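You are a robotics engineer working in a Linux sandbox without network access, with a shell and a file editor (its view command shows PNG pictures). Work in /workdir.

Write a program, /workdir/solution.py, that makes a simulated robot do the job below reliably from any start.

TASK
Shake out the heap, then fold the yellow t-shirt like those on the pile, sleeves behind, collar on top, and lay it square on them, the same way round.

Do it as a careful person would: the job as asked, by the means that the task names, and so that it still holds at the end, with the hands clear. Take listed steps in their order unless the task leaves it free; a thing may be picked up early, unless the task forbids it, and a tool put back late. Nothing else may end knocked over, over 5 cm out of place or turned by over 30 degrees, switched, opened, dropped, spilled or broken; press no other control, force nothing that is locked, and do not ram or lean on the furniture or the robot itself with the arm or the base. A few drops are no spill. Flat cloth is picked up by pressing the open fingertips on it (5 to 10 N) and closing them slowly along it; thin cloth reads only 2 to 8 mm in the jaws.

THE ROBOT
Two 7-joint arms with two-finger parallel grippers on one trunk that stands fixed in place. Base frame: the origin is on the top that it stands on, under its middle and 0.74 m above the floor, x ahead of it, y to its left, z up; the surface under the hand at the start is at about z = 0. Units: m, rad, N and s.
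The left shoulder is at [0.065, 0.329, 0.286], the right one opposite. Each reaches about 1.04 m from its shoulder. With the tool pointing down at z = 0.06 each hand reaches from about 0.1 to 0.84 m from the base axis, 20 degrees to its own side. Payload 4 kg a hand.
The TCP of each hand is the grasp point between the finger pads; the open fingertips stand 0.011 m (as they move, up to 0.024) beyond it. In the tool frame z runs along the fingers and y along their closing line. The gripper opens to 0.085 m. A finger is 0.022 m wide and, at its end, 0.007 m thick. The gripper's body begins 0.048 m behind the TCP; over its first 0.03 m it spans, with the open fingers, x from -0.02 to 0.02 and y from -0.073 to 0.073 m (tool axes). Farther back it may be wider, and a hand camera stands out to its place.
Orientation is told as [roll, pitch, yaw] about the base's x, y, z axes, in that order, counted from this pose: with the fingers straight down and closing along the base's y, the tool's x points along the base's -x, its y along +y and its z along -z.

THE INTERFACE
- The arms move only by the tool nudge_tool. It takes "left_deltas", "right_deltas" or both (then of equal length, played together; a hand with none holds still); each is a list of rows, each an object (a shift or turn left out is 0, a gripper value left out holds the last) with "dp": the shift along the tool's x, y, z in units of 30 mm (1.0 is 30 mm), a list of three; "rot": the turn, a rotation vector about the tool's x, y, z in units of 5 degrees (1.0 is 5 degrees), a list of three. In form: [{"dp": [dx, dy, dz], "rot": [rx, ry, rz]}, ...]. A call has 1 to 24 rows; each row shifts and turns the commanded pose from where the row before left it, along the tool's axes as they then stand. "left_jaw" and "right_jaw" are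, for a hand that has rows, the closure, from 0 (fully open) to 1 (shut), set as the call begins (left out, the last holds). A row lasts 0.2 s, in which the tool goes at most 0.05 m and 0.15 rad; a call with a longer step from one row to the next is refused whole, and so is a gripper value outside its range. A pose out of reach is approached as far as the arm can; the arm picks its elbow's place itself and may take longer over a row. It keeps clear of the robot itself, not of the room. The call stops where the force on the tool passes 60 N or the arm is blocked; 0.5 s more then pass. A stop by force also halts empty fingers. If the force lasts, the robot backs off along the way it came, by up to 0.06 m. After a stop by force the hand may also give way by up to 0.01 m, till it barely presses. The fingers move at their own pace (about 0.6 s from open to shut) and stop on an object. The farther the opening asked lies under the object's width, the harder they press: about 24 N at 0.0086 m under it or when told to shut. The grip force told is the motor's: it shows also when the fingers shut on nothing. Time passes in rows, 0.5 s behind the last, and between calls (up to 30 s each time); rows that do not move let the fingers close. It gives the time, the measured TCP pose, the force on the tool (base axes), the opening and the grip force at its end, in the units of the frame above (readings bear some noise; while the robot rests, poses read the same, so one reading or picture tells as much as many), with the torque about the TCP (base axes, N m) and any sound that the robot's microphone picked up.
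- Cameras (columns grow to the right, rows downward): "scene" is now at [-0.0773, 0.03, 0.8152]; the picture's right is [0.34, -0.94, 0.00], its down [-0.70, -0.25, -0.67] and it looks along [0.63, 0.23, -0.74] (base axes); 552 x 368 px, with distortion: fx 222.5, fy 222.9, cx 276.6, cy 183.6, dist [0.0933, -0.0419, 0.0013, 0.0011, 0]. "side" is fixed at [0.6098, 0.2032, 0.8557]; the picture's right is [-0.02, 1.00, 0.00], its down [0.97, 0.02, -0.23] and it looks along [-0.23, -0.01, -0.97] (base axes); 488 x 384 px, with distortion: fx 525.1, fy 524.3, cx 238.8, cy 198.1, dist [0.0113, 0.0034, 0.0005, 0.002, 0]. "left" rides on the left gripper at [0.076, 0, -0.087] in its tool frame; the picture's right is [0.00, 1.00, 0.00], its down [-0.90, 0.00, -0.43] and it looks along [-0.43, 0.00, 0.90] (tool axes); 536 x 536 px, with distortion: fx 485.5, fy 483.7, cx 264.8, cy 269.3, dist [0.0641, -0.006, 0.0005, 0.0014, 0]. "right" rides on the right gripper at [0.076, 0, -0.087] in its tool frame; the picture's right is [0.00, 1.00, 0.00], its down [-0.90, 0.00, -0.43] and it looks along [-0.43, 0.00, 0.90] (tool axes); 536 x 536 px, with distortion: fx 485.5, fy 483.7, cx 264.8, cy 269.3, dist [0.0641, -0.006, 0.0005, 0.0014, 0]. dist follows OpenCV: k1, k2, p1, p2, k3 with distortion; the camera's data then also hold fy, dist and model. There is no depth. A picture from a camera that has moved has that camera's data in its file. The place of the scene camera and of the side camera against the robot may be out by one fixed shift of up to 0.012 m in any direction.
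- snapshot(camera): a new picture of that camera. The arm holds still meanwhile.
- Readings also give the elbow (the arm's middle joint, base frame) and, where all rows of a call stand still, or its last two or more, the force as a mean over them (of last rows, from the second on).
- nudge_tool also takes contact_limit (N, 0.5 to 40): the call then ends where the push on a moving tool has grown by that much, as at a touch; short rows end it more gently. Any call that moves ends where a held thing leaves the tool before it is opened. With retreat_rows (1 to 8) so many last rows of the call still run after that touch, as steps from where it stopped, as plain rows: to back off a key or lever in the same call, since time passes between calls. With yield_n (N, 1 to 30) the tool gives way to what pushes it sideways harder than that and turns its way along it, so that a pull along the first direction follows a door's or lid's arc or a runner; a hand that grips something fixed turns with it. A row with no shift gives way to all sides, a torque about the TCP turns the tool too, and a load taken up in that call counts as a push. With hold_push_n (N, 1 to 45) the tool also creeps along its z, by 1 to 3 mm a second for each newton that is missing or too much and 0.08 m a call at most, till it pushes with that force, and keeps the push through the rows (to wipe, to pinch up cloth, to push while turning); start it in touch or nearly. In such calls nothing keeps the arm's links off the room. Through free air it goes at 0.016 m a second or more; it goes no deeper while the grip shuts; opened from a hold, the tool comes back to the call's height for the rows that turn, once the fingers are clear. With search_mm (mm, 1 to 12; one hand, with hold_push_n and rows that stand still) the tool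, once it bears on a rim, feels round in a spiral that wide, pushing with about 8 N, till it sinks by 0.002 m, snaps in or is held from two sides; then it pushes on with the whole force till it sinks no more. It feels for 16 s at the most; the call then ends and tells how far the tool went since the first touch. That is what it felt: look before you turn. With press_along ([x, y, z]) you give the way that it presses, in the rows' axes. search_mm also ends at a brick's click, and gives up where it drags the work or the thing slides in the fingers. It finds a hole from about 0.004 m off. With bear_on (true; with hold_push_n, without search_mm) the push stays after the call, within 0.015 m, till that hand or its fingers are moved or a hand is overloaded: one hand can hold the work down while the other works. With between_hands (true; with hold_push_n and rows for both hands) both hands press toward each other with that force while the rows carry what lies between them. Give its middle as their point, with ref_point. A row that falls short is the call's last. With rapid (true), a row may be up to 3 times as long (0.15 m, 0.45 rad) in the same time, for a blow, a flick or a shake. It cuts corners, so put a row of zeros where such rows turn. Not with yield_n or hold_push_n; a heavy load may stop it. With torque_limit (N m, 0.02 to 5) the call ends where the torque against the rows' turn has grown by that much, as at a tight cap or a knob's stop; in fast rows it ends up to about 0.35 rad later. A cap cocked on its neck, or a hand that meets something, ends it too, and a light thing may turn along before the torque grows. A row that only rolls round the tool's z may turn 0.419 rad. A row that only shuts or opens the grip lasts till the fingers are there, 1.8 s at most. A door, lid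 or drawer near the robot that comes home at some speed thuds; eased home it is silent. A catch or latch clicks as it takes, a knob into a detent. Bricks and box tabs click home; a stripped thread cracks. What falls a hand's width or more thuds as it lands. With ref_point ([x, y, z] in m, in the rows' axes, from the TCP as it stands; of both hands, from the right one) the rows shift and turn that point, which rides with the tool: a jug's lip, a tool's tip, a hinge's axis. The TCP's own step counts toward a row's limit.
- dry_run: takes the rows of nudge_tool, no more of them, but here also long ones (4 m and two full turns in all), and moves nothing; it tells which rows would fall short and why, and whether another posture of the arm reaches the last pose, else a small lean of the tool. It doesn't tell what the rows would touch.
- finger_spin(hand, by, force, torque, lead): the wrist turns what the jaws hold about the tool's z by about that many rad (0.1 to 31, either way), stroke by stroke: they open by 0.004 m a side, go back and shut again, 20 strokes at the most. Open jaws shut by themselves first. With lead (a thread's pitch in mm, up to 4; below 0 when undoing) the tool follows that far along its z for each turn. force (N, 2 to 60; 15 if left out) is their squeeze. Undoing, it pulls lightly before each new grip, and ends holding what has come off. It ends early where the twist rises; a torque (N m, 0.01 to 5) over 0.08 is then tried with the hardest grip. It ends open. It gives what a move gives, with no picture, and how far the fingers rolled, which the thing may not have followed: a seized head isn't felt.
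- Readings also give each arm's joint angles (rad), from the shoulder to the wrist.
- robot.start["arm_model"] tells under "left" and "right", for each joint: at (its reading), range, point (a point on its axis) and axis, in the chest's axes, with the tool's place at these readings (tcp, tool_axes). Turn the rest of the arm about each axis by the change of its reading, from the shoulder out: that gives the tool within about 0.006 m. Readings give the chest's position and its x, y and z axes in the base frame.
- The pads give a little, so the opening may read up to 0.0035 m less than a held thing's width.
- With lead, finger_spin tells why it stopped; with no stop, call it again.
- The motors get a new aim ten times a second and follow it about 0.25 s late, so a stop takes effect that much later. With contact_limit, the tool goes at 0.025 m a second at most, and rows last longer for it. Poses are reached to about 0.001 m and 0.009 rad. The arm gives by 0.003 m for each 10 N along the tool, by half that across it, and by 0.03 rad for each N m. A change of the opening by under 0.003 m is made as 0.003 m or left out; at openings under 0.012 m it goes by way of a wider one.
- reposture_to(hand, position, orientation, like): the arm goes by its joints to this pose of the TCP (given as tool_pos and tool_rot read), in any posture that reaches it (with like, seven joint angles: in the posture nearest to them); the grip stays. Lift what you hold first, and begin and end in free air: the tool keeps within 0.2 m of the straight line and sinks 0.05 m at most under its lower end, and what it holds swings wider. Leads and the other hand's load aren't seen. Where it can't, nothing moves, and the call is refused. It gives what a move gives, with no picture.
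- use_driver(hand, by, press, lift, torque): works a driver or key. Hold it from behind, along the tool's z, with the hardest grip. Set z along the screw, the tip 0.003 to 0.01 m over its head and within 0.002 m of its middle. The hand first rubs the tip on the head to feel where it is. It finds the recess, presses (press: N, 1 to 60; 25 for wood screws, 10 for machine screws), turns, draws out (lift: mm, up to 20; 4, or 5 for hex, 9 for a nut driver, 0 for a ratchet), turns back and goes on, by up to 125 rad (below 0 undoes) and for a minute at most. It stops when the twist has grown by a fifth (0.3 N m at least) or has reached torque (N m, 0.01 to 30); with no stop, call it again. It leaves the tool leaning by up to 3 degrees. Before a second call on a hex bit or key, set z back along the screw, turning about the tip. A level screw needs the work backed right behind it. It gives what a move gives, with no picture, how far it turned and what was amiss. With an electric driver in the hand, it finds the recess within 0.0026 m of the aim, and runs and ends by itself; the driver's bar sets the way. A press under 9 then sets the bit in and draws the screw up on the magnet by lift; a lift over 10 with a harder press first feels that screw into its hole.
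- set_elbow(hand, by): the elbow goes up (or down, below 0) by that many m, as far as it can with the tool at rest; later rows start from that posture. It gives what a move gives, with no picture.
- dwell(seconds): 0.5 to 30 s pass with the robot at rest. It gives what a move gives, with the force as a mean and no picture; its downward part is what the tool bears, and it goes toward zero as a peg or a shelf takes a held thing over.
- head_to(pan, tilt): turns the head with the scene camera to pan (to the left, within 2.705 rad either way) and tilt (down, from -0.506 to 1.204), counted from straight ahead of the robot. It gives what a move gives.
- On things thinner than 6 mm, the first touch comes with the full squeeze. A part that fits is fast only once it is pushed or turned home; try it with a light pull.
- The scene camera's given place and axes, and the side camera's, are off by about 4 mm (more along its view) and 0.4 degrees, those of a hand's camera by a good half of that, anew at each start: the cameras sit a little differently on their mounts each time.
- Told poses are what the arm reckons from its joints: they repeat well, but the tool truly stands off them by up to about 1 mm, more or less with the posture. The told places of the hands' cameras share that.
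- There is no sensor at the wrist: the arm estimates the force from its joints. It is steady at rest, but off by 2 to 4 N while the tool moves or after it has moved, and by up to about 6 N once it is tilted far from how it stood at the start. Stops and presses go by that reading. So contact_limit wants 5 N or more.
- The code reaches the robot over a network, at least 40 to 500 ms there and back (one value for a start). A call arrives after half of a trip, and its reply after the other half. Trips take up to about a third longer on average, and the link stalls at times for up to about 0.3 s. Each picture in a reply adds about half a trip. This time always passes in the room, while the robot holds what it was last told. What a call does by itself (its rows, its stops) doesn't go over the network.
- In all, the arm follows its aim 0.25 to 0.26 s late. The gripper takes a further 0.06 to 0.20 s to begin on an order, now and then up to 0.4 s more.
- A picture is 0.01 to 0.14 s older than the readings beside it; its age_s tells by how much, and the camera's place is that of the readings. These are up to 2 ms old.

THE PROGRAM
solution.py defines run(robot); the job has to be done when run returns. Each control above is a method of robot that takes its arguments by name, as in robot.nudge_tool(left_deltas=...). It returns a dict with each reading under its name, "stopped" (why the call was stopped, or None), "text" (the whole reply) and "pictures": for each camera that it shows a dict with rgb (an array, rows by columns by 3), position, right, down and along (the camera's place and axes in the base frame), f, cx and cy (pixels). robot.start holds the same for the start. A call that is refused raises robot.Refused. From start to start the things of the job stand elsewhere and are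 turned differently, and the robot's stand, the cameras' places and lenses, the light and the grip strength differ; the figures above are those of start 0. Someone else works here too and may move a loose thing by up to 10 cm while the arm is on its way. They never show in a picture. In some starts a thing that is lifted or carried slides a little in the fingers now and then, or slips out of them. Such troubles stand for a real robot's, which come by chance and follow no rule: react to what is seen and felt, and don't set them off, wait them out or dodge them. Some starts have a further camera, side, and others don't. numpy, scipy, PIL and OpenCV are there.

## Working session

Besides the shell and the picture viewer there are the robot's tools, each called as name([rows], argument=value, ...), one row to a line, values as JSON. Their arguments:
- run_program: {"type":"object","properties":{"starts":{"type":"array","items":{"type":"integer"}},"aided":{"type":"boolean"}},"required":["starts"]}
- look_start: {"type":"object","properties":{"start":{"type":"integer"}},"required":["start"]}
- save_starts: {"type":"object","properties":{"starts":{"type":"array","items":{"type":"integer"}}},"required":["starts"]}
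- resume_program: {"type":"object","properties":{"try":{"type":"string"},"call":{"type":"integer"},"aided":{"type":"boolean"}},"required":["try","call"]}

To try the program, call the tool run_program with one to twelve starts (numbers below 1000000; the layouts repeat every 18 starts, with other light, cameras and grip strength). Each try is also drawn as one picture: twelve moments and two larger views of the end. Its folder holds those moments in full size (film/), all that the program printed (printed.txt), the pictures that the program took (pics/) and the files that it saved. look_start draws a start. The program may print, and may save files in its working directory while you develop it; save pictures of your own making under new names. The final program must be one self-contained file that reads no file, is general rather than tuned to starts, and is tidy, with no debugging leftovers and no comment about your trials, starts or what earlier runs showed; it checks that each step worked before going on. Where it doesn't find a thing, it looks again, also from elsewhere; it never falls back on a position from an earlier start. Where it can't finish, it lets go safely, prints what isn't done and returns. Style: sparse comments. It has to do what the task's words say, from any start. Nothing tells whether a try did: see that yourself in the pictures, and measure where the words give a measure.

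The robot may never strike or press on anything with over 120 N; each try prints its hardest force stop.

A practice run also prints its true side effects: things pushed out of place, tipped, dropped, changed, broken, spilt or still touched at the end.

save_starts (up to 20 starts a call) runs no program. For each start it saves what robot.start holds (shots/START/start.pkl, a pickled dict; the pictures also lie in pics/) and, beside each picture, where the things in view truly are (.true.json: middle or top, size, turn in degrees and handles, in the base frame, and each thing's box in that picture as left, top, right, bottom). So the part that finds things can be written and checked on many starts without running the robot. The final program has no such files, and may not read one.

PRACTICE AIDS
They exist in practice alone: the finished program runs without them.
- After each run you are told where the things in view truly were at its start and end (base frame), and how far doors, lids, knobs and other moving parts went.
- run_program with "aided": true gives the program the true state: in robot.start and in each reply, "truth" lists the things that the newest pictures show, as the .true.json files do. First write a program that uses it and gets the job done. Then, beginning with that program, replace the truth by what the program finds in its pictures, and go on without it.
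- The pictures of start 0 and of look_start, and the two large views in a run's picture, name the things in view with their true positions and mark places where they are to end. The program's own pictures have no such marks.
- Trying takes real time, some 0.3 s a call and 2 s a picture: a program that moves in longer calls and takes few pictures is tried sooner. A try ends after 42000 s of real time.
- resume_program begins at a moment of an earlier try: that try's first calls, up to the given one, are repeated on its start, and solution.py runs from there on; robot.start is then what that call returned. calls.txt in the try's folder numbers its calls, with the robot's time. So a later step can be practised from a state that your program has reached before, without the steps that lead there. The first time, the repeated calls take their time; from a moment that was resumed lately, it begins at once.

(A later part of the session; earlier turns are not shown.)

```bash
cd /workdir/dev; ls; wc -l src/*.py x3.py; cat mk.sh; cat src/1_arm.py
```

```text
all.sh
both.sh
c1.py
e.py
fake.py
geo.py
hm.py
kin.py
lay.py
ld.py
lg.py
lib.py
load.txt
mk.sh
mont.py
mont0.py
mont1.py
o1.py
old
p1.py
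p2.py
p3.py
seq.py
src
t1.py
v
v1.py
v2.py
v3.py
vl.py
world.py
x1.py
x2.py
x3.py
  330 src/1_arm.py
  222 src/2_see.py
  119 src/3_shape.py
  117 src/4_plan.py
  313 src/5_job.py
   37 src/8_log.py
   29 x3.py
 1167 total
cat /workdir/dev/src/[1-8]*.py /workdir/dev/$1 > /workdir/solution.py
"""Shake out the yellow t-shirt, fold it, and lay it on the pile.

The heap is lifted by two far corners and laid out, lifted again by its hem and laid flat on its
front. Both sides are folded in, the collar end is folded over, and the packet is carried to the pile.
"""
import math

import cv2
import numpy as np
from scipy.ndimage import map_coordinates
from scipy.optimize import least_squares
from scipy.spatial.transform import Rotation

HANDS = ('left', 'right')
SIDE = {'left': 1.0, 'right': -1.0}
SHOULDER = {h: np.array([0.06, 0.33 * SIDE[h], 0.286]) for h in HANDS}
UPPER, FORE, HAND = 0.421, 0.314, 0.309
TIP = 0.0237                      # TCP to fingertips at small openings
FULL = 0.085
CAMERA = np.array([0.076, 0.0, -0.087])
DOWN = np.diag([-1.0, 1.0, -1.0])
UP = np.array([0.0, 0.0, 1.0])
norm = np.linalg.norm


class Trouble(Exception):
    """A step went wrong in a way that a fresh look may mend."""


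class Missed(Trouble):
    """The cloth was not taken and lies undisturbed."""


def vec(*a):
    return np.array(a, float)


def unit(v):
    return v / np.maximum(norm(v, axis=-1, keepdims=True), 1e-9)


def heading(a):
    return np.stack([np.cos(a), np.sin(a)], -1)


def bearing(v):
    return np.arctan2(v[..., 1], v[..., 0])


def perp(v):
    return np.stack([-v[..., 1], v[..., 0]], -1)


def wrap(a):
    return (a + math.pi) % (2 * math.pi) - math.pi


def swing(old, new):
    """The turn between two lines from the right hand to the left that doesn't cross the arms."""
    return wrap(bearing(new) - math.pi / 2) - wrap(bearing(old) - math.pi / 2)


def over(v):
    return np.maximum(v, 0)


# A pose is [x, y, z, yaw, lean x, lean y]; the lean is the way the fingers point, in rad off the vertical.

def tilt(lean):
    v = np.stack([lean[..., 1], -lean[..., 0], 0 * lean[..., 0]], -1)
    return Rotation.from_rotvec(v.reshape(-1, 3)).as_matrix().reshape(v.shape + (3,))


def axes(q):
    c, s = np.cos(q[..., 3]), np.sin(q[..., 3])
    o = 0 * c
    return tilt(q[..., 4:]) @ np.stack([-c, -s, o, -s, c, o, o, o, o - 1], -1).reshape(c.shape + (3, 3))


def to_pose(h, p, R, roll=0.0):
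    """The pose at p with axes R whose yaw puts the last joint nearest to roll."""
    lean = unit(R[..., :2, 2]) * np.arccos(np.clip(-R[..., 2:, 2], -1, 1))
    yaw = bearing(-(np.swapaxes(tilt(lean), -1, -2) @ R)[..., 0])
    q = np.concatenate([p, yaw[..., None], lean], -1)
    q[..., 3] += 2 * math.pi * SIDE[h] * np.round((roll_joint(h, q) - roll) / (2 * math.pi))
    return q


def shifted(q, dz=0.0, dxy=(0.0, 0.0)):
    return q + vec(dxy[0], dxy[1], dz, 0, 0, 0)


def fingertips(q):
    return q[:3] + TIP * axes(q)[:, 2]


def azimuth(h, q):
    d = q[..., :2] - HAND * np.sin(q[..., 4:]) - SHOULDER[h][:2]
    return np.arctan2(d[..., 1], np.maximum(d[..., 0], 0.02))


def roll_joint(h, q):
    return math.pi - SIDE[h] * (q[..., 3] - azimuth(h, q))


def posture(h, q, R):
    """Elbow, wrist, shoulder-to-wrist distance and wrist bend, with the elbow up."""
    wrist = q[..., :3] - HAND * R[..., 2]
    span = norm(wrist - SHOULDER[h], axis=-1, keepdims=True)
    e = (wrist - SHOULDER[h]) / span
    c = np.minimum(span, UPPER + FORE - 1e-3)
    a = np.clip((UPPER ** 2 - FORE ** 2 + c * c) / (2 * c), -UPPER, UPPER)
    elbow = SHOULDER[h] + a * e + np.sqrt(UPPER ** 2 - a * a) * unit(UP - e * e[..., 2:])
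    return elbow, wrist, span[..., 0], np.arccos(np.clip((unit(wrist - elbow) * R[..., 2]).sum(-1), -1, 1))


HAND_BALLS = np.array([[0, 0, 0, .022], [0, .035, -.05, .03], [0, -.035, -.05, .03], [.072, .03, -.105, .028],
                       [.072, -.03, -.105, .028], [0, 0, -.1, .048], [0, 0, -.16, .048], [0, 0, -.23, .05]])
RADII = np.r_[HAND_BALLS[:, 3], np.full(7, 0.055)]
POSTS = np.array([[0, 0, .04], [0, 0, .12], [-.01, 0, .2], [-.04, 0, .3], [-.06, 0, .45], [-.08, 0, .6], [-.06, 0, .78]]
                 + [[.06, y, z] for y in (-.33, .33) for z in (.04, .12, .2, .286)])


def balls(h, q, R=None):
    R = axes(q) if R is None else R
    elbow, wrist, _, _ = posture(h, q, R)
    links = [wrist + (elbow - wrist) * t for t in (0, .25, .5, .75, 1)]
    links += [elbow + (SHOULDER[h] - elbow) * t for t in (.25, .5)]
    return np.concatenate([q[..., None, :3] + HAND_BALLS[:, :3] @ np.swapaxes(R, -1, -2), np.stack(links, -2)], -2)


def gaps(a, b):
    """Distances between two sets of points, along their last two axes."""
    square = (a * a).sum(-1)[..., :, None] + (b * b).sum(-1)[..., None, :] - 2 * a @ np.swapaxes(b, -1, -2)
    return np.sqrt(over(square))


def clearance(left, right):
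    return (gaps(balls('left', left), balls('right', right)) - RADII[:, None] - RADII).min((-1, -2))


def strain(h, q):
    """Zero for an easy pose; it grows near the arm's limits, an upright upper arm and the robot's posts."""
    R = axes(q)
    elbow, wrist, span, bend = posture(h, q, R)
    radius = norm(wrist[..., :2] - SHOULDER[h][:2], axis=-1)
    ahead = ((elbow - SHOULDER[h])[..., :2] * unit((wrist - SHOULDER[h])[..., :2])).sum(-1)
    room = (gaps(balls(h, q, R), POSTS) - RADII[:, None] - 0.05).min((-1, -2))
    return ((over(span - 0.70) / 0.02) ** 2 + (over(0.275 - span) / 0.015) ** 2 + (over(bend - 1.65) / 0.2) ** 2
            + (over(np.abs(roll_joint(h, q)) - 2.4) / 0.4) ** 2 + (over(0.04 - room) / 0.015) ** 2
            + (over(0.24 - radius) / 0.12) ** 2 + (over(0.08 - ahead) / 0.12) ** 2)


def poses_at(point, yaws, leans, gap=0.0):
    """Poses with the fingertips over the point and their lowest corner at its height."""
    q = np.zeros((len(leans), 6))
    q[:, :3], q[:, 3], q[:, 4:] = point, yaws, leans
    R = axes(q)
    q[:, :3] -= TIP * R[:, :, 2]
    q[:, 2] += 0.011 * np.abs(R[:, 2, 0]) + (gap / 2 + 0.007) * np.abs(R[:, 2, 1])
    return q


LEANS = np.array([(a, b) for a in np.arange(-8, 9) * 0.12 for b in np.arange(-8, 9) * 0.12 if a * a + b * b < 1])


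def carry_options(h, point, yaw, lean=(0.0, 0.0), before=None):
    q = poses_at(point, yaw, LEANS + lean)
    cost = strain(h, q) + 3 * (LEANS ** 2).sum(1) + 20 * over(norm(q[:, 4:], axis=1) - (1.2 if point[2] > 0.12 else 0.9))
    if before is not None:
        cost += ((q[:, 4:] - before[4:]) ** 2).sum(1)
    return q, cost


def pinch_options(h, xy, inward, slack, later=(), scoop=0.0, gap=0.0):
    """Pinches that close along the inward way, give or take slack, with the outer finger a little lower.

    later lists the places that the hand will go to, each with the turn it will have made by then.
    """
    base = bearing(inward) - math.pi / 2
    base += round((SIDE[h] * math.pi - base) / math.pi) * math.pi
    half, off, lean = [a.ravel() for a in np.meshgrid([-1, 0, 1], np.linspace(-slack, slack, 7), np.arange(-7, 8) * 0.09)]
    yaws = base + half * math.pi + off
    q = poses_at(vec(*xy, 0), yaws, lean[:, None] * heading(yaws) + scoop * heading(bearing(inward) + off), gap)
    cost = strain(h, q) + 5 * lean ** 2 + off ** 2 + 0.01 * roll_joint(h, q) ** 2
    for place, turn in later:
        moved = q * vec(0, 0, 0, 1, 0, 0) + vec(*place, 0, turn, 0, 0)
        cost += (over(np.abs(roll_joint(h, moved)) - 2.4) / 0.4) ** 2
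    return q, cost


def look_options(h, target, height, aside):
    """Poses whose camera looks down at the target, preferably from the hand's own side."""
    dx, dy, rise, turn = [a.ravel() for a in np.meshgrid(np.arange(-5, 4) * 0.07, np.arange(-7, 8) * 0.05,
                                                         [0.0, -0.08], [-0.6, 0.0, 0.6])]
    offset = np.stack([dx, dy, height + rise], 1)
    along = -unit(offset)
    outward = np.c_[heading(bearing(target - SHOULDER[h][:2]) + turn), 0 * turn]
    upward = unit(outward - (outward * along).sum(1, keepdims=True) * along)
    x, z = unit(0.903 * upward - 0.43 * along), unit(0.903 * along + 0.43 * upward)
    R = np.stack([x, np.cross(z, x), z], -1)
    q = to_pose(h, vec(*target, 0) + offset - R @ CAMERA, R)
    return q, strain(h, q) + 20 * (dx ** 2 + (dy - aside * SIDE[h]) ** 2) - 8 * rise + 0.3 * turn ** 2


def choose(options, room=0.03, keep=40):
    """The cheapest pose of each hand such that the arms keep clear of each other, and the cost."""
    order = {h: np.argsort(cost)[:keep] for h, (_, cost) in options.items()}
    best = {h: options[h][0][order[h][0]] for h in options}
    if len(options) < 2 or clearance(best['left'], best['right']) > room:
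        return best, sum(cost.min() for _, cost in options.values())
    (ql, cl), (qr, cr) = [(options[h][0][order[h]], options[h][1][order[h]]) for h in HANDS]
    a, b = balls('left', ql), balls('right', qr)
    apart = gaps(a.reshape(-1, 3), b.reshape(-1, 3)).reshape(len(a), -1, len(b), len(RADII))
    apart = (apart - RADII[:, None, None] - RADII).min((1, 3))
    total = cl[:, None] + cr + (over(room - apart) / 0.012) ** 2
    i, j = np.unravel_index(total.argmin(), total.shape)
    if apart[i, j] < room / 2 and keep < 160:
        return choose(options, room, 160)
    return {'left': ql[i], 'right': qr[j]}, total[i, j]


def parked(h):
    return vec(0.38, 0.5 * SIDE[h], 0.3, SIDE[h] * (math.pi + 0.4), 0, 0)


class Arms:
    """Both arms, moved through lists of stages; a stage maps each moving hand to a pose."""

    def __init__(self, robot):
        self.robot, self.last, self.aim = robot, {}, {}
        self.settle(robot.start)

    def pose(self, h):
        R = Rotation.from_euler('xyz', self.last[h + '_tool_rot']).as_matrix() @ DOWN
        return to_pose(h, vec(*self.last[h + '_tool_pos']), R, self.last[h + '_joint angles'][6])

    def settle(self, readings):
        """Takes the aims afresh from readings made at rest."""
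        self.last = {**self.last, **readings}
        self.aim = {h: self.pose(h) for h in HANDS}

    def opening(self, h):
        return self.last[h + '_grip_width']

    def rows(self, stages, step, turn):
        now, rows = {h: self.aim[h] for h in stages[0]}, []
        for stage, size in zip(stages, np.broadcast_to(step, len(stages))):
            change = {h: stage[h] - now[h] for h in now}
            n = max(1, *(math.ceil(max(norm(d[:3]) / size, norm(d[3:]) / turn) - 1e-6) for d in change.values()))
            rows += [{h: now[h] + change[h] * (i + 1) / n for h in now} for i in range(n)]
            now = stage
        return rows

    def call(self, rows, jaws=None, **options):
        """One nudge; tells whether it ran to its end."""
        for h in rows[0]:
            q = np.array([self.aim[h]] + [row[h] for row in rows])
            R = axes(q)
            back = np.swapaxes(R[:-1], 1, 2)
            shifts = (back @ np.diff(q[:, :3], axis=0)[..., None])[..., 0] / 0.03
            turns = Rotation.from_matrix(back @ R[1:]).as_rotvec() / math.radians(5)
            options[h + '_deltas'] = [{'dp': s.tolist(), 'rot': t.tolist()} for s, t in zip(shifts, turns)]
            if jaws and h in jaws:
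                options[h + '_jaw'] = 1 - jaws[h] / FULL
        self.last = self.robot.nudge_tool(**options)
        whole = not self.last['stopped'] and 'out of reach' not in self.last['text']
        for h in rows[0]:
            self.aim[h] = rows[-1][h].copy() if whole else self.pose(h)
            if whole and 'hold_push_n' in options:
                self.aim[h][:3] = self.pose(h)[:3] + 0.0003 * options['hold_push_n'] * axes(self.aim[h])[:, 2]
        return whole

    def move(self, stages, step=0.045, jaws=None, rapid=False, holding=False):
        """Plays the stages, passing by rows that are out of reach."""
        turn, options = (0.35, {'rapid': True}) if rapid else (0.135, {})
        rows, misses = self.rows(stages, step, turn), 0
        while rows:
            part = rows[:math.ceil(len(rows) / math.ceil(len(rows) / 24))]
            if self.call(part, jaws, **options):
                rows = rows[len(part):]
                continue
            stopped = self.last['stopped'] or ''
            if stopped and (holding or 'left the tool' not in stopped):
                raise Trouble(stopped)
            misses += 1
            at = int(np.argmin([sum(norm((row[h] - self.aim[h]) * vec(1, 1, 1, .2, .2, .2)) for h in row) for row in part]))
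            rest = rows[at + misses:]
            if not rest and max(norm(rows[-1][h][:3] - self.aim[h][:3]) for h in rows[-1]) < 0.015:
                return
            if misses > 4:
                raise Trouble('a pose is out of reach')
            rest = rest or rows[-1:]
            rows = self.rows(rest[:1], max(np.atleast_1d(step)), turn) + rest[1:]

    def travel(self, goal, jaws=None):
        """Takes the empty hands to the goal by a way on which the arms keep clear of each other."""
        now, goal = dict(self.aim), {**self.aim, **goal}
        high = {h: shifted(now[h], over(min(goal[h][2], 0.3) - now[h][2])) for h in HANDS}
        above = {h: shifted(goal[h], over(min(now[h][2], 0.3) - goal[h][2])) for h in HANDS}
        ways = [[goal], [high, above, goal]]
        for a, b in (HANDS, HANDS[::-1]):
            ways += [[{a: goal[a], b: now[b]}, goal], [{a: now[a], b: parked(b)}, {a: goal[a], b: parked(b)}, goal]]
        ways.append([{h: parked(h) for h in HANDS}, goal])
        least = min(0.04, clearance(now['left'], now['right']), clearance(goal['left'], goal['right']))

        def cost(way):
            rows = self.rows(way, 0.03, 0.15)
            q = {h: np.array([row[h] for row in rows]) for h in HANDS}
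            tight = over(least - 0.003 - clearance(q['left'], q['right']).min())
            return len(rows) * 0.02 + (tight / 0.005) ** 2 + sum(strain(h, q[h]).max() for h in HANDS)

        self.move(min(ways, key=cost), 0.09, jaws, rapid=True)

    def wound_up(self, limit):
        return [h for h in HANDS if abs(self.last[h + '_joint angles'][2]) > limit]

    def unwind(self, limit=0.5):
        """Brings the arms back to the plain elbow-up posture that the reach model assumes."""
        for h in self.wound_up(limit):
            joints = self.last[h + '_joint angles']
            q = self.aim[h]
            like = [-SIDE[h] * azimuth(h, q), 0.2, 0.0, joints[3], 0.0, 1.3, roll_joint(h, q)]
            angles = Rotation.from_matrix(axes(q) @ DOWN).as_euler('xyz')
            try:
                self.last = self.robot.reposture_to(hand=h, position=q[:3].tolist(), orientation=angles.tolist(),
                                                    like=[float(a) for a in like])
            except self.robot.Refused:
                continue
            self.aim[h] = self.pose(h)
```

```bash
cd /workdir/dev; cat src/2_see.py src/3_shape.py
```

```text
# Pictures are resampled onto a level plane, as maps whose rows run along x and whose columns run along y.

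CELL = 0.002
CORNER = vec(-0.1, -0.7)
GRID = CORNER + CELL * np.stack(np.meshgrid(np.arange(560), np.arange(760), indexing='ij'), -1)


def project(picture, points):
    d = points - np.asarray(picture['position'])
    depth = d @ np.asarray(picture['along'])
    x, y = (d @ np.asarray(picture[k]) / np.maximum(depth, 1e-3) for k in ('right', 'down'))
    k1, k2, p1, p2, k3 = picture.get('dist', [0] * 5)
    r2 = np.minimum(x * x + y * y, 3.0)
    scale = 1 + r2 * (k1 + r2 * (k2 + r2 * k3))
    u = picture['f'] * (x * scale + 2 * p1 * x * y + p2 * (r2 + 2 * x * x)) + picture['cx']
    v = picture.get('fy', picture['f']) * (y * scale + p1 * (r2 + 2 * y * y) + 2 * p2 * x * y) + picture['cy']
    return np.where((r2 < 2.6)[..., None], np.stack([u, v], -1), -100.0), depth


def disc(radius):
    n = 2 * int(round(radius / CELL)) + 1
    return cv2.getStructuringElement(cv2.MORPH_ELLIPSE, (n, n))


def grown(mask, radius):
    return cv2.distanceTransform((~mask).astype(np.uint8), cv2.DIST_L2, 5) * CELL <= radius


def opened(mask, radius):
    return cv2.morphologyEx(mask.astype(np.uint8), cv2.MORPH_OPEN, disc(radius)) > 0


def closed(mask, radius):
    return cv2.morphologyEx(mask.astype(np.uint8), cv2.MORPH_CLOSE, disc(radius)) > 0


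def blob(mask):
    """The largest patch of the mask, with its holes filled."""
    contours, _ = cv2.findContours(mask.astype(np.uint8), cv2.RETR_EXTERNAL, cv2.CHAIN_APPROX_NONE)
    out = np.zeros(mask.shape, np.uint8)
    if contours:
        cv2.drawContours(out, [max(contours, key=cv2.contourArea)], 0, 1, -1)
    return out > 0


def outline(mask):
    contours, _ = cv2.findContours(mask.astype(np.uint8), cv2.RETR_EXTERNAL, cv2.CHAIN_APPROX_NONE)
    return CORNER + CELL * max(contours, key=cv2.contourArea)[:, 0, ::-1]


def polygon(points):
    out = np.zeros(GRID.shape[:2], np.uint8)
    cv2.fillPoly(out, [np.int32(np.round((points - CORNER) / CELL))[:, ::-1].copy()], 1)
    return out > 0


def hull(mask):
    return polygon(cv2.convexHull(outline(mask).astype(np.float32))[:, 0])


def sample(chart, points):
    i, j = np.moveaxis(np.int32(np.round((points - CORNER) / CELL)), -1, 0)
    return chart[np.clip(i, 0, chart.shape[0] - 1), np.clip(j, 0, chart.shape[1] - 1)]


def area(mask):
    return mask.sum() * CELL ** 2


class View:
    """One picture, without the parts that the robot hides."""

    def __init__(self, camera, picture, readings):
        self.camera, self.picture, self.maps = camera, picture, {}
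        rows, columns = picture['rgb'].shape[:2]
        self.clear = np.zeros((rows, columns), np.uint8)
        self.clear[2:-2, 2:-2] = 1
        if camera in HANDS:
            v, u = np.mgrid[:rows, :columns]
            between = 0.32 if readings.get(camera + '_grip_width', FULL) > 0.08 else -1
            self.clear[(v - picture['cy'] > 0.12 * picture['f']) & (np.abs(u - picture['cx']) > between * picture['f'])] = 0
        for h in HANDS:
            tcp, elbow = vec(*readings[h + '_tool_pos']), vec(*readings[h + '_elbow'])
            R = Rotation.from_euler('xyz', readings[h + '_tool_rot']).as_matrix() @ DOWN
            wrist = tcp - HAND * R[:, 2]
            parts = [(SHOULDER[h] * vec(1, 1, 0), SHOULDER[h], 0.06), (SHOULDER[h], elbow, 0.07), (elbow, wrist, 0.06)]
            if h != camera:
                parts += [(wrist, tcp, 0.075), (tcp + R @ CAMERA, tcp + R @ CAMERA - 0.04 * R[:, 2], 0.06)]
            for a, b, radius in parts:
                for pixel, depth in zip(*project(picture, np.linspace(a, b, 16))):
                    if depth > 0.1 and pixel[0] != -100:
                        cv2.circle(self.clear, tuple(int(c) for c in pixel), int(picture['f'] * radius / depth), 0, -1)

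    def on(self, z):
        """Hue, saturation and value on the plane at height z, and where they are seen."""
        if z not in self.maps:
            pixels = project(self.picture, np.dstack([GRID, np.full(GRID.shape[:2], z)]))[0].astype(np.float32)
            rgb = cv2.GaussianBlur(np.ascontiguousarray(self.picture['rgb']), (0, 0), 0.7)
            rgb = cv2.remap(rgb, pixels, None, cv2.INTER_LINEAR).astype(np.float32) / 255
            seen = cv2.remap(self.clear, pixels, None, cv2.INTER_NEAREST) > 0
            self.maps = {z: (*cv2.split(cv2.cvtColor(rgb, cv2.COLOR_RGB2HSV)), seen)}
        return self.maps[z]


def green(hue, sat, val):
    return (hue > 72) & (hue < 178) & (sat > 0.06) & (val > 0.08)


def blue(hue, sat, val):
    return (hue > 190) & (hue < 232) & (sat > 0.25) & (val > 0.1)


def red(hue, sat, val):
    return ((hue < 17) | (hue > 345)) & (sat > 0.5) & (val > 0.35)


def yellow(hue, sat, val):
    """Cloth is told from wood and floor by comparison with the picture's strongest yellow."""
    sure = (hue > 34) & (hue < 60) & (sat > 0.56) & (val > 0.3)
    usual, full = (np.median(hue[sure]), np.percentile(sat[sure], 65)) if sure.sum() > 500 else (45, 0.78)
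    return (hue > usual - 12) & (hue < usual + 16) & (sat > 0.76 * full) & (val > 0.1)


def vote(views, colour, z):
    """The share of the views that see the colour at each place, and where any sees; hand cameras come first."""
    count, total = np.zeros((2,) + GRID.shape[:2], np.float32)
    for view in views:
        *hsv, seen = view.on(z)
        weight = seen * (1.0 if view.camera in HANDS else 0.01)
        count += weight * colour(*hsv)
        total += weight
    return count / np.maximum(total, 1e-6), total > 0


def find_table(views):
    """Where the table's top is."""
    bare = opened(vote(views, green, 0.0)[0] > 0.4, 0.008)
    if area(bare) < 0.1:
        raise Trouble('the table is not in sight')
    return hull(closed(bare, 0.02))


class Cloth:
    """The yellow shirt's shape as seen from above."""

    def __init__(self, views, within, z=0.003):
        share, seen = vote(views, yellow, z)
        mask = opened(cv2.GaussianBlur(share * within, (0, 0), 1.0) > 0.55, 0.002)
        if area(blob(mask)) < 0.012:
            raise Trouble('the yellow t-shirt is not in sight')
        motif = opened(vote(views, red, z)[0] > 0.4, 0.004) & hull(blob(mask))
        self.mask = blob(closed(mask | grown(motif, 0.008), 0.004) if motif.any() else mask)
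        self.area = area(self.mask)
        self.motif = area(motif & self.mask)
        self.outline = outline(self.mask)
        self.middle = GRID[self.mask].mean(0)
        self.whole = area(grown(self.mask, 0.006) & ~seen) < 0.0004

    def covers(self, points):
        return sample(self.mask, points)

    def edge(self, start, way, length):
        """The last point of the cloth on a ray, or None."""
        points = start + np.arange(0, length, 0.001)[:, None] * way
        inside = np.flatnonzero(self.covers(points))
        return points[inside[-1]] if len(inside) else None

    def tip(self, near, way, radius):
        """The point of the outline about a place that lies farthest along a way."""
        points = self.outline[norm(self.outline - near, axis=1) < radius]
        return points[np.argmax(points @ way)] if len(points) else near


def box(points, way):
    """Middle, length along the way and width of the points' bounding box."""
    along, across = points @ way, points @ perp(way)
    middle = (along.max() + along.min()) / 2 * way + (across.max() + across.min()) / 2 * perp(way)
    return middle, np.ptp(along), np.ptp(across)


def long_axis(points):
    angles = np.arange(0, math.pi, 0.005)
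    a, b = np.ptp(points @ heading(angles).T, axis=0), np.ptp(points @ perp(heading(angles)).T, axis=0)
    return heading(angles[np.argmin(np.where(a >= b, a * b, np.inf))])


class Pile:
    """The top shirt of the pile: its height, middle, size and the way that its collar points."""

    def __init__(self, views, top=None):
        if top is None:
            heights = np.arange(0.02, 0.091, 0.01)
            blur = [self.blur(views, z) for z in heights]
            i = int(np.clip(np.argmin(blur), 1, len(heights) - 2))
            bend = blur[i - 1] + blur[i + 1] - 2 * blur[i]
            top = heights[i] + 0.005 * np.clip((blur[i - 1] - blur[i + 1]) / max(bend, 1e-9), -1, 1) + 0.008
        self.top = top
        self.mask = blob(opened(vote(views, blue, top - 0.008)[0] > 0.4, 0.004))
        if not 0.02 < area(self.mask) < 0.08:
            raise Trouble('the pile is not in sight')
        points = outline(self.mask)
        way = long_axis(points)
        self.middle, self.length, self.width = box(points, way)
        ends = [self.notch(points, way * s) for s in (1, -1)]
        self.way = way if ends[0] > ends[1] else -way

    @staticmethod
    def blur(views, z):
        share = vote(views, blue, z)[0]
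        return area((share > 0.2) & (share < 0.8) & grown(blob(share > 0.8), 0.03))

    def notch(self, points, way):
        """How far an end falls short of a straight edge; a collar has a dip and sloping shoulders."""
        along, across = (points - self.middle) @ way, (points - self.middle) @ perp(way)
        end = (along > 0.25 * self.length) & (np.abs(across) < 0.4 * self.width)
        return self.length / 2 - along[end].mean()

    def corners(self, margin):
        a, b = self.way * (self.length / 2 + margin), perp(self.way) * (self.width / 2 + margin)
        return self.middle + np.array([a + b, a - b, -a - b, -a + b])


# The shirt's own frame: s runs from the hem to the collar, t across it.

LENGTH, HALF, SLEEVE = 0.436, 0.158, 0.21
TOP_EDGE = ([0, 0.03, 0.054, 0.064, 0.137, SLEEVE], LENGTH - vec(0.015, 0.011, 0, 0.01, 0.042, 0.07))


def top_edge(t):
    return np.interp(np.abs(t), *TOP_EDGE)


class Frame:
    """Where the shirt lies: the middle of its hem, and the way from the collar to the hem."""

    def __init__(self, hem, way):
        self.hem, self.way, self.across = hem, way, perp(way)

    def at(self, s, t=0.0):
        return self.hem - np.multiply.outer(s, self.way) + np.multiply.outer(t, self.across)

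    def local(self, points):
        return (self.hem - points) @ self.way, (points - self.hem) @ self.across

    def fitted(self, cloth, folded=(), half=0.0):
        """The frame moved so that the shirt's edges fit the cloth; the folded sides lie at half."""
        inner = cv2.distanceTransform(cloth.mask.astype(np.uint8), cv2.DIST_L2, 5)
        outer = cv2.distanceTransform((~cloth.mask).astype(np.uint8), cv2.DIST_L2, 5)
        distance = (outer - inner) * CELL
        edges = []
        for side in (1, -1):
            wide = half - 0.015 if side in folded else 0.135
            t, s = np.arange(0.005, wide, 0.01), np.arange(0.03, 0.22, 0.01)
            edges += [np.c_[0 * t, side * t], np.c_[top_edge(t), side * t]]
            if side not in folded:
                edges.append(np.c_[s, side * (HALF + 0.03 * s)])
            elif len(folded) == 2:
                edges.append(np.c_[1.8 * s, side * half + 0 * s])
        edges = np.concatenate(edges)

        def moved(x):
            way = heading(bearing(self.way) + x[2] / 0.2)
            return Frame(self.at(LENGTH / 2) + x[:2] + way * LENGTH / 2, way)

        def misfit(x):
            return map_coordinates(distance, ((moved(x).at(*edges.T) - CORNER) / CELL).T, order=1, mode='nearest')

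        x = np.zeros(3)
        for scale in (0.015, 0.004):
            x = least_squares(lambda y: misfit(y - 1), x + 1, loss='soft_l1', f_scale=scale, diff_step=1e-3).x - 1
        return moved(x)

    def side(self, cloth, side, s):
        """How far the cloth reaches to one side at each s."""
        points = [cloth.edge(self.at(a), side * self.across, 0.3) for a in np.atleast_1d(s)]
        return np.array([0.0 if p is None else side * self.local(p)[1] for p in points])

    def ends(self, cloth, t):
        """The least and the greatest s of the cloth at each t."""
        s = np.arange(-0.08, 0.55, 0.001)
        inside = [s[cloth.covers(self.at(s, a + 0 * s))] for a in np.atleast_1d(t)]
        return np.array([(a.min(), a.max()) if len(a) else (0.0, 0.0) for a in inside]).T


def corners(cloth):
    points = cv2.approxPolyDP(cloth.outline.astype(np.float32), 0.005, True)[:, 0].astype(float)
    ring = heading(np.arange(24) * math.pi / 12) * 0.025
    return points[cloth.covers(points[:, None] + ring).mean(1) < 0.45]


def find_hem(cloth, expected=None):
    """The straight edge between two square corners that is most like the hem, and how like it is."""
    best, found, points = 0.0, None, corners(cloth)
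    t, s = np.linspace(-1, 1, 21), np.linspace(0.02, 0.15, 8)
    for i, a in enumerate(points):
        for b in points[:i]:
            half = norm(a - b) / 2
            if not 0.85 < half / HALF < 1.08:
                continue
            way = perp(unit(a - b))
            frame = Frame((a + b) / 2, way * np.sign(way @ (a - cloth.middle)))
            edge = (cloth.covers(frame.at(0.018 + 0 * t, t * (half - 0.02)))
                    & ~cloth.covers(frame.at(-0.016 + 0 * t, t * half))).mean()
            sides = [(cloth.covers(frame.at(s, k * (half - 0.015 - 0.1 * s)))
                      & ~cloth.covers(frame.at(s, k * (half + 0.015 + 0.15 * s)))).mean() for k in (1, -1)]
            score = edge * (0.5 + 0.25 * sum(sides)) - 0.5 * abs(half / HALF - 1)
            if expected is not None and expected.way @ frame.way > 0.9 and norm(expected.hem - frame.hem) < 0.1:
                score += 0.15
            if score > best:
                best, found = score, frame
    return found, best


def lies_flat(cloth, frame):
    """Whether the body lies spread out with both sleeves beside it."""
    t, s = np.linspace(-0.12, 0.12, 13), np.arange(0.03, 0.21, 0.02)
    low, high = frame.ends(cloth, t)
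    sides = np.array([frame.side(cloth, k, s) for k in (1, -1)])
    sleeves = [frame.side(cloth, k, np.arange(0.27, 0.38, 0.02)).max() for k in (1, -1)]
    return (np.abs(low).max() < 0.02 and np.abs(high - top_edge(t)).max() < 0.022
            and np.abs(sides - HALF - 0.03 * s).max() < 0.022 and min(sleeves) > 0.178)


class Packet:
    """The folded shirt: its middle, size and the way that its collar points, which is near the given one."""

    def __init__(self, cloth, way):
        ways = heading(bearing(way) + np.arange(-0.3, 0.3, 0.005))
        spans = [np.subtract(*np.percentile(cloth.outline @ w.T, [93, 7], axis=0)) for w in (ways, perp(ways))]
        self.way = ways[np.argmin(spans[0] + 2 * spans[1])]
        self.middle, self.length, self.width = box(cloth.outline, self.way)
        self.fill = cloth.area / (self.length * self.width)
        self.frame = Frame(self.middle, self.way)

    def beyond(self, pile):
        """How far each corner lies outside the pile's edges, along it and across it."""
        signs = np.array([(1, 1), (1, -1), (-1, -1), (-1, 1)])
        points = self.middle + (signs * (self.length, self.width) / 2) @ [self.way, perp(self.way)]
        return (points - pile.middle) @ np.array([pile.way, perp(pile.way)]).T * signs - vec(pile.length, pile.width) / 2
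```

```bash
cd /workdir/dev; cat src/4_plan.py
```

```text
FOLD = 0.094                      # half the packet's width
GRIP = 0.066                      # from the middle to each hand at the collar end
CUFFS, HEM_SPAN = 0.40, 0.285     # between the hands while they hold the shirt up
CUFF_HANG, HEM_HANG = 0.31, 0.425
SIDE_SLACK = (1.3, 0.6)           # how far a side pinch may be turned, at the hem and at the sleeve


class Lay:
    """A way to lay the shirt: half its outline, the s at which the hands let go, their span and the pinches to follow."""

    def __init__(self, half, held, span, pinches):
        self.outline = np.array(half + [(s, -t) for s, t in half[::-1]])
        self.held, self.span, self.pinches = held, span, pinches


FROM_CUFFS = Lay([(-0.02, 0.17), (0.2, 0.175), (0.26, 0.18), (0.32, 0.2)], CUFF_HANG, CUFFS, [((0, 0.14), (0, -0.14))])
FROM_HEM = Lay([(-0.005, 0.16), (0.22, 0.168), (0.27, 0.195), (0.365, 0.21), (0.44, 0.06)], 0.015, HEM_SPAN,
               [((0.015, 0.152), (0.35, 0.2)), ((0.015, -0.152), (0.35, -0.2)),
                ((0.42, GRIP), (0.42, -GRIP)), ((-0.005, GRIP), (-0.005, -GRIP))])


class Room:
    """The table's top and where other things stand on it."""

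    def __init__(self, views):
        self.top = find_table(views)
        self.things = np.zeros_like(self.top)

    def update(self, views, cloth):
        bare, seen = vote(views, green, 0.0)
        shown = seen & (vote(views, yellow, 0.003)[0] < 0.2) & ~grown(cloth.mask, 0.004)
        self.things = np.where(shown, opened(self.top & shown & (bare < 0.3), 0.008), self.things)

    def weigh(self, h, options):
        """Adds to each pose's cost how near the hand comes to the table and the things on it."""
        q, cost = options
        hand = q[:, None, :3] + HAND_BALLS[1:, :3] @ np.swapaxes(axes(q), 1, 2)
        level = 0.06 * sample(self.things, hand[..., None, :2] + heading(np.arange(6)) * 0.015).any(-1)
        return q, cost + (over(level + HAND_BALLS[1:, 3] - 0.008 - hand[..., 2]).max(1) / 0.006) ** 2

    def pinch_cost(self, points, inward, slacks):
        """How hard it is to pinch at each hand's point; arms that would cross count as hard."""
        options = {h: self.weigh(h, pinch_options(h, p, inward, slack)) for (h, p), slack in zip(points.items(), slacks)}
        paths = [np.linspace(SHOULDER[h][:2], points[h], 30) for h in HANDS]
        return choose(options, keep=25)[1] + 4 * (gaps(*paths).min() < 0.03)

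    def share(self, points, inward):
        """The cost of taking a side at hem and sleeve, and which hand takes which."""
        return min((self.pinch_cost(dict(zip(hands, points)), inward, SIDE_SLACK), hands) for hands in (HANDS, HANDS[::-1]))

    def cost(self, frame, lay):
        """How hard the arms would find the pinches on a shirt that lies there."""
        total = 0.0
        for a, b in lay.pinches:
            points = [frame.at(*a), frame.at(*b)]
            if a[0] == b[0]:
                total += self.pinch_cost(dict(zip(HANDS, points)), frame.way, (0.3, 0.3))
            else:
                total += self.share(points, frame.across)[0]
        return total

    def crowding(self, lay, ways):
        """For each way and each place of the hem on a 1 cm grid, how much of the shirt would lie badly."""
        cost = (4.0 * self.things + 1.5 * ~self.top + 3 * (GRID[..., 0] < 0.02)).astype(np.float32)
        for post in (*SHOULDER.values(), vec(0.02, 0, 0), vec(0.06, 0, 0)):
            cost[norm(GRID - post[:2], axis=-1) < 0.055] = 4
        cost, charts = cv2.blur(cost, (5, 5))[::5, ::5], []
        for way in ways:
            frame = Frame(vec(0.55, 0.55), way)
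            kernel = np.zeros((111, 111), np.float32)
            cv2.fillPoly(kernel, [np.int32(np.round(frame.at(*lay.outline.T) / 0.01))[:, ::-1].copy()], 1)
            for point in frame.at(*np.reshape(lay.pinches, (-1, 2)).T):
                near = norm(np.moveaxis(np.indices(kernel.shape), 0, -1) * 0.01 - point, axis=-1)
                kernel += 8 * over(1 - near / 0.045)
            charts.append(cv2.filter2D(cost, -1, kernel, borderType=cv2.BORDER_REPLICATE) / 20)
        return np.array(charts)

    def place(self, lay, like=None, mirrored=False):
        """The best frame to lay the shirt in, with the left hand at t > 0 unless mirrored."""
        half = lay.span / 2 * (-1 if mirrored else 1)
        ways, hems = heading(np.radians(np.arange(0, 360, 10))), GRID[::5, ::5]
        crowd = self.crowding(lay, ways)
        if like:
            crowd += [15 * norm(Frame(hems, w).at(0.2) - like.at(0.2), axis=-1) ** 2 + 1 - w @ like.way for w in ways]

        def reach(h, point):
            radius = norm(point - SHOULDER[h][:2], axis=-1)
            return ((over(radius - 0.66) / 0.09) ** 2 + (over(radius - 0.84) / 0.03) ** 2 + (over(0.26 - radius) / 0.05) ** 2
                    + (over(0.17 - point[..., 0]) / 0.05) ** 2)

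        rough = crowd.copy()
        for chart, way in zip(rough, ways):
            frame = Frame(hems, way)
            for a, b in lay.pinches + [((lay.held, half), (lay.held, -half))]:
                straight = reach('left', frame.at(*a)) + reach('right', frame.at(*b))
                if a[0] == b[0]:
                    chart += straight + 8 * over(-0.1 - way[0] * np.sign(a[1]))
                else:
                    chart += np.minimum(straight, reach('left', frame.at(*b)) + reach('right', frame.at(*a)))
        best, found = np.inf, None
        for _ in range(TRIES):
            k, i, j = np.unravel_index(rough.argmin(), rough.shape)
            if rough[k, i, j] > best:
                break
            frame = Frame(hems[i, j], ways[k])
            lean = frame.way * (0.6 if lay is FROM_CUFFS else -0.6)
            ends = {h: carry_options(h, vec(*frame.at(lay.held, SIDE[h] * half), 0.005), SIDE[h] * math.pi, lean) for h in HANDS}
            cost = (crowd[k, i, j] + rough[k, i, j]) / 2 + self.cost(frame, lay)
            cost += choose({h: self.weigh(h, ends[h]) for h in HANDS})[1]
            if cost < best:
                best, found = cost, frame
                found.parts = (crowd[k, i, j], rough[k, i, j] - crowd[k, i, j], cost)
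            rough[k, max(i - 2, 0):i + 3, max(j - 2, 0):j + 3] = np.inf
        return found
TRIES = 32
```

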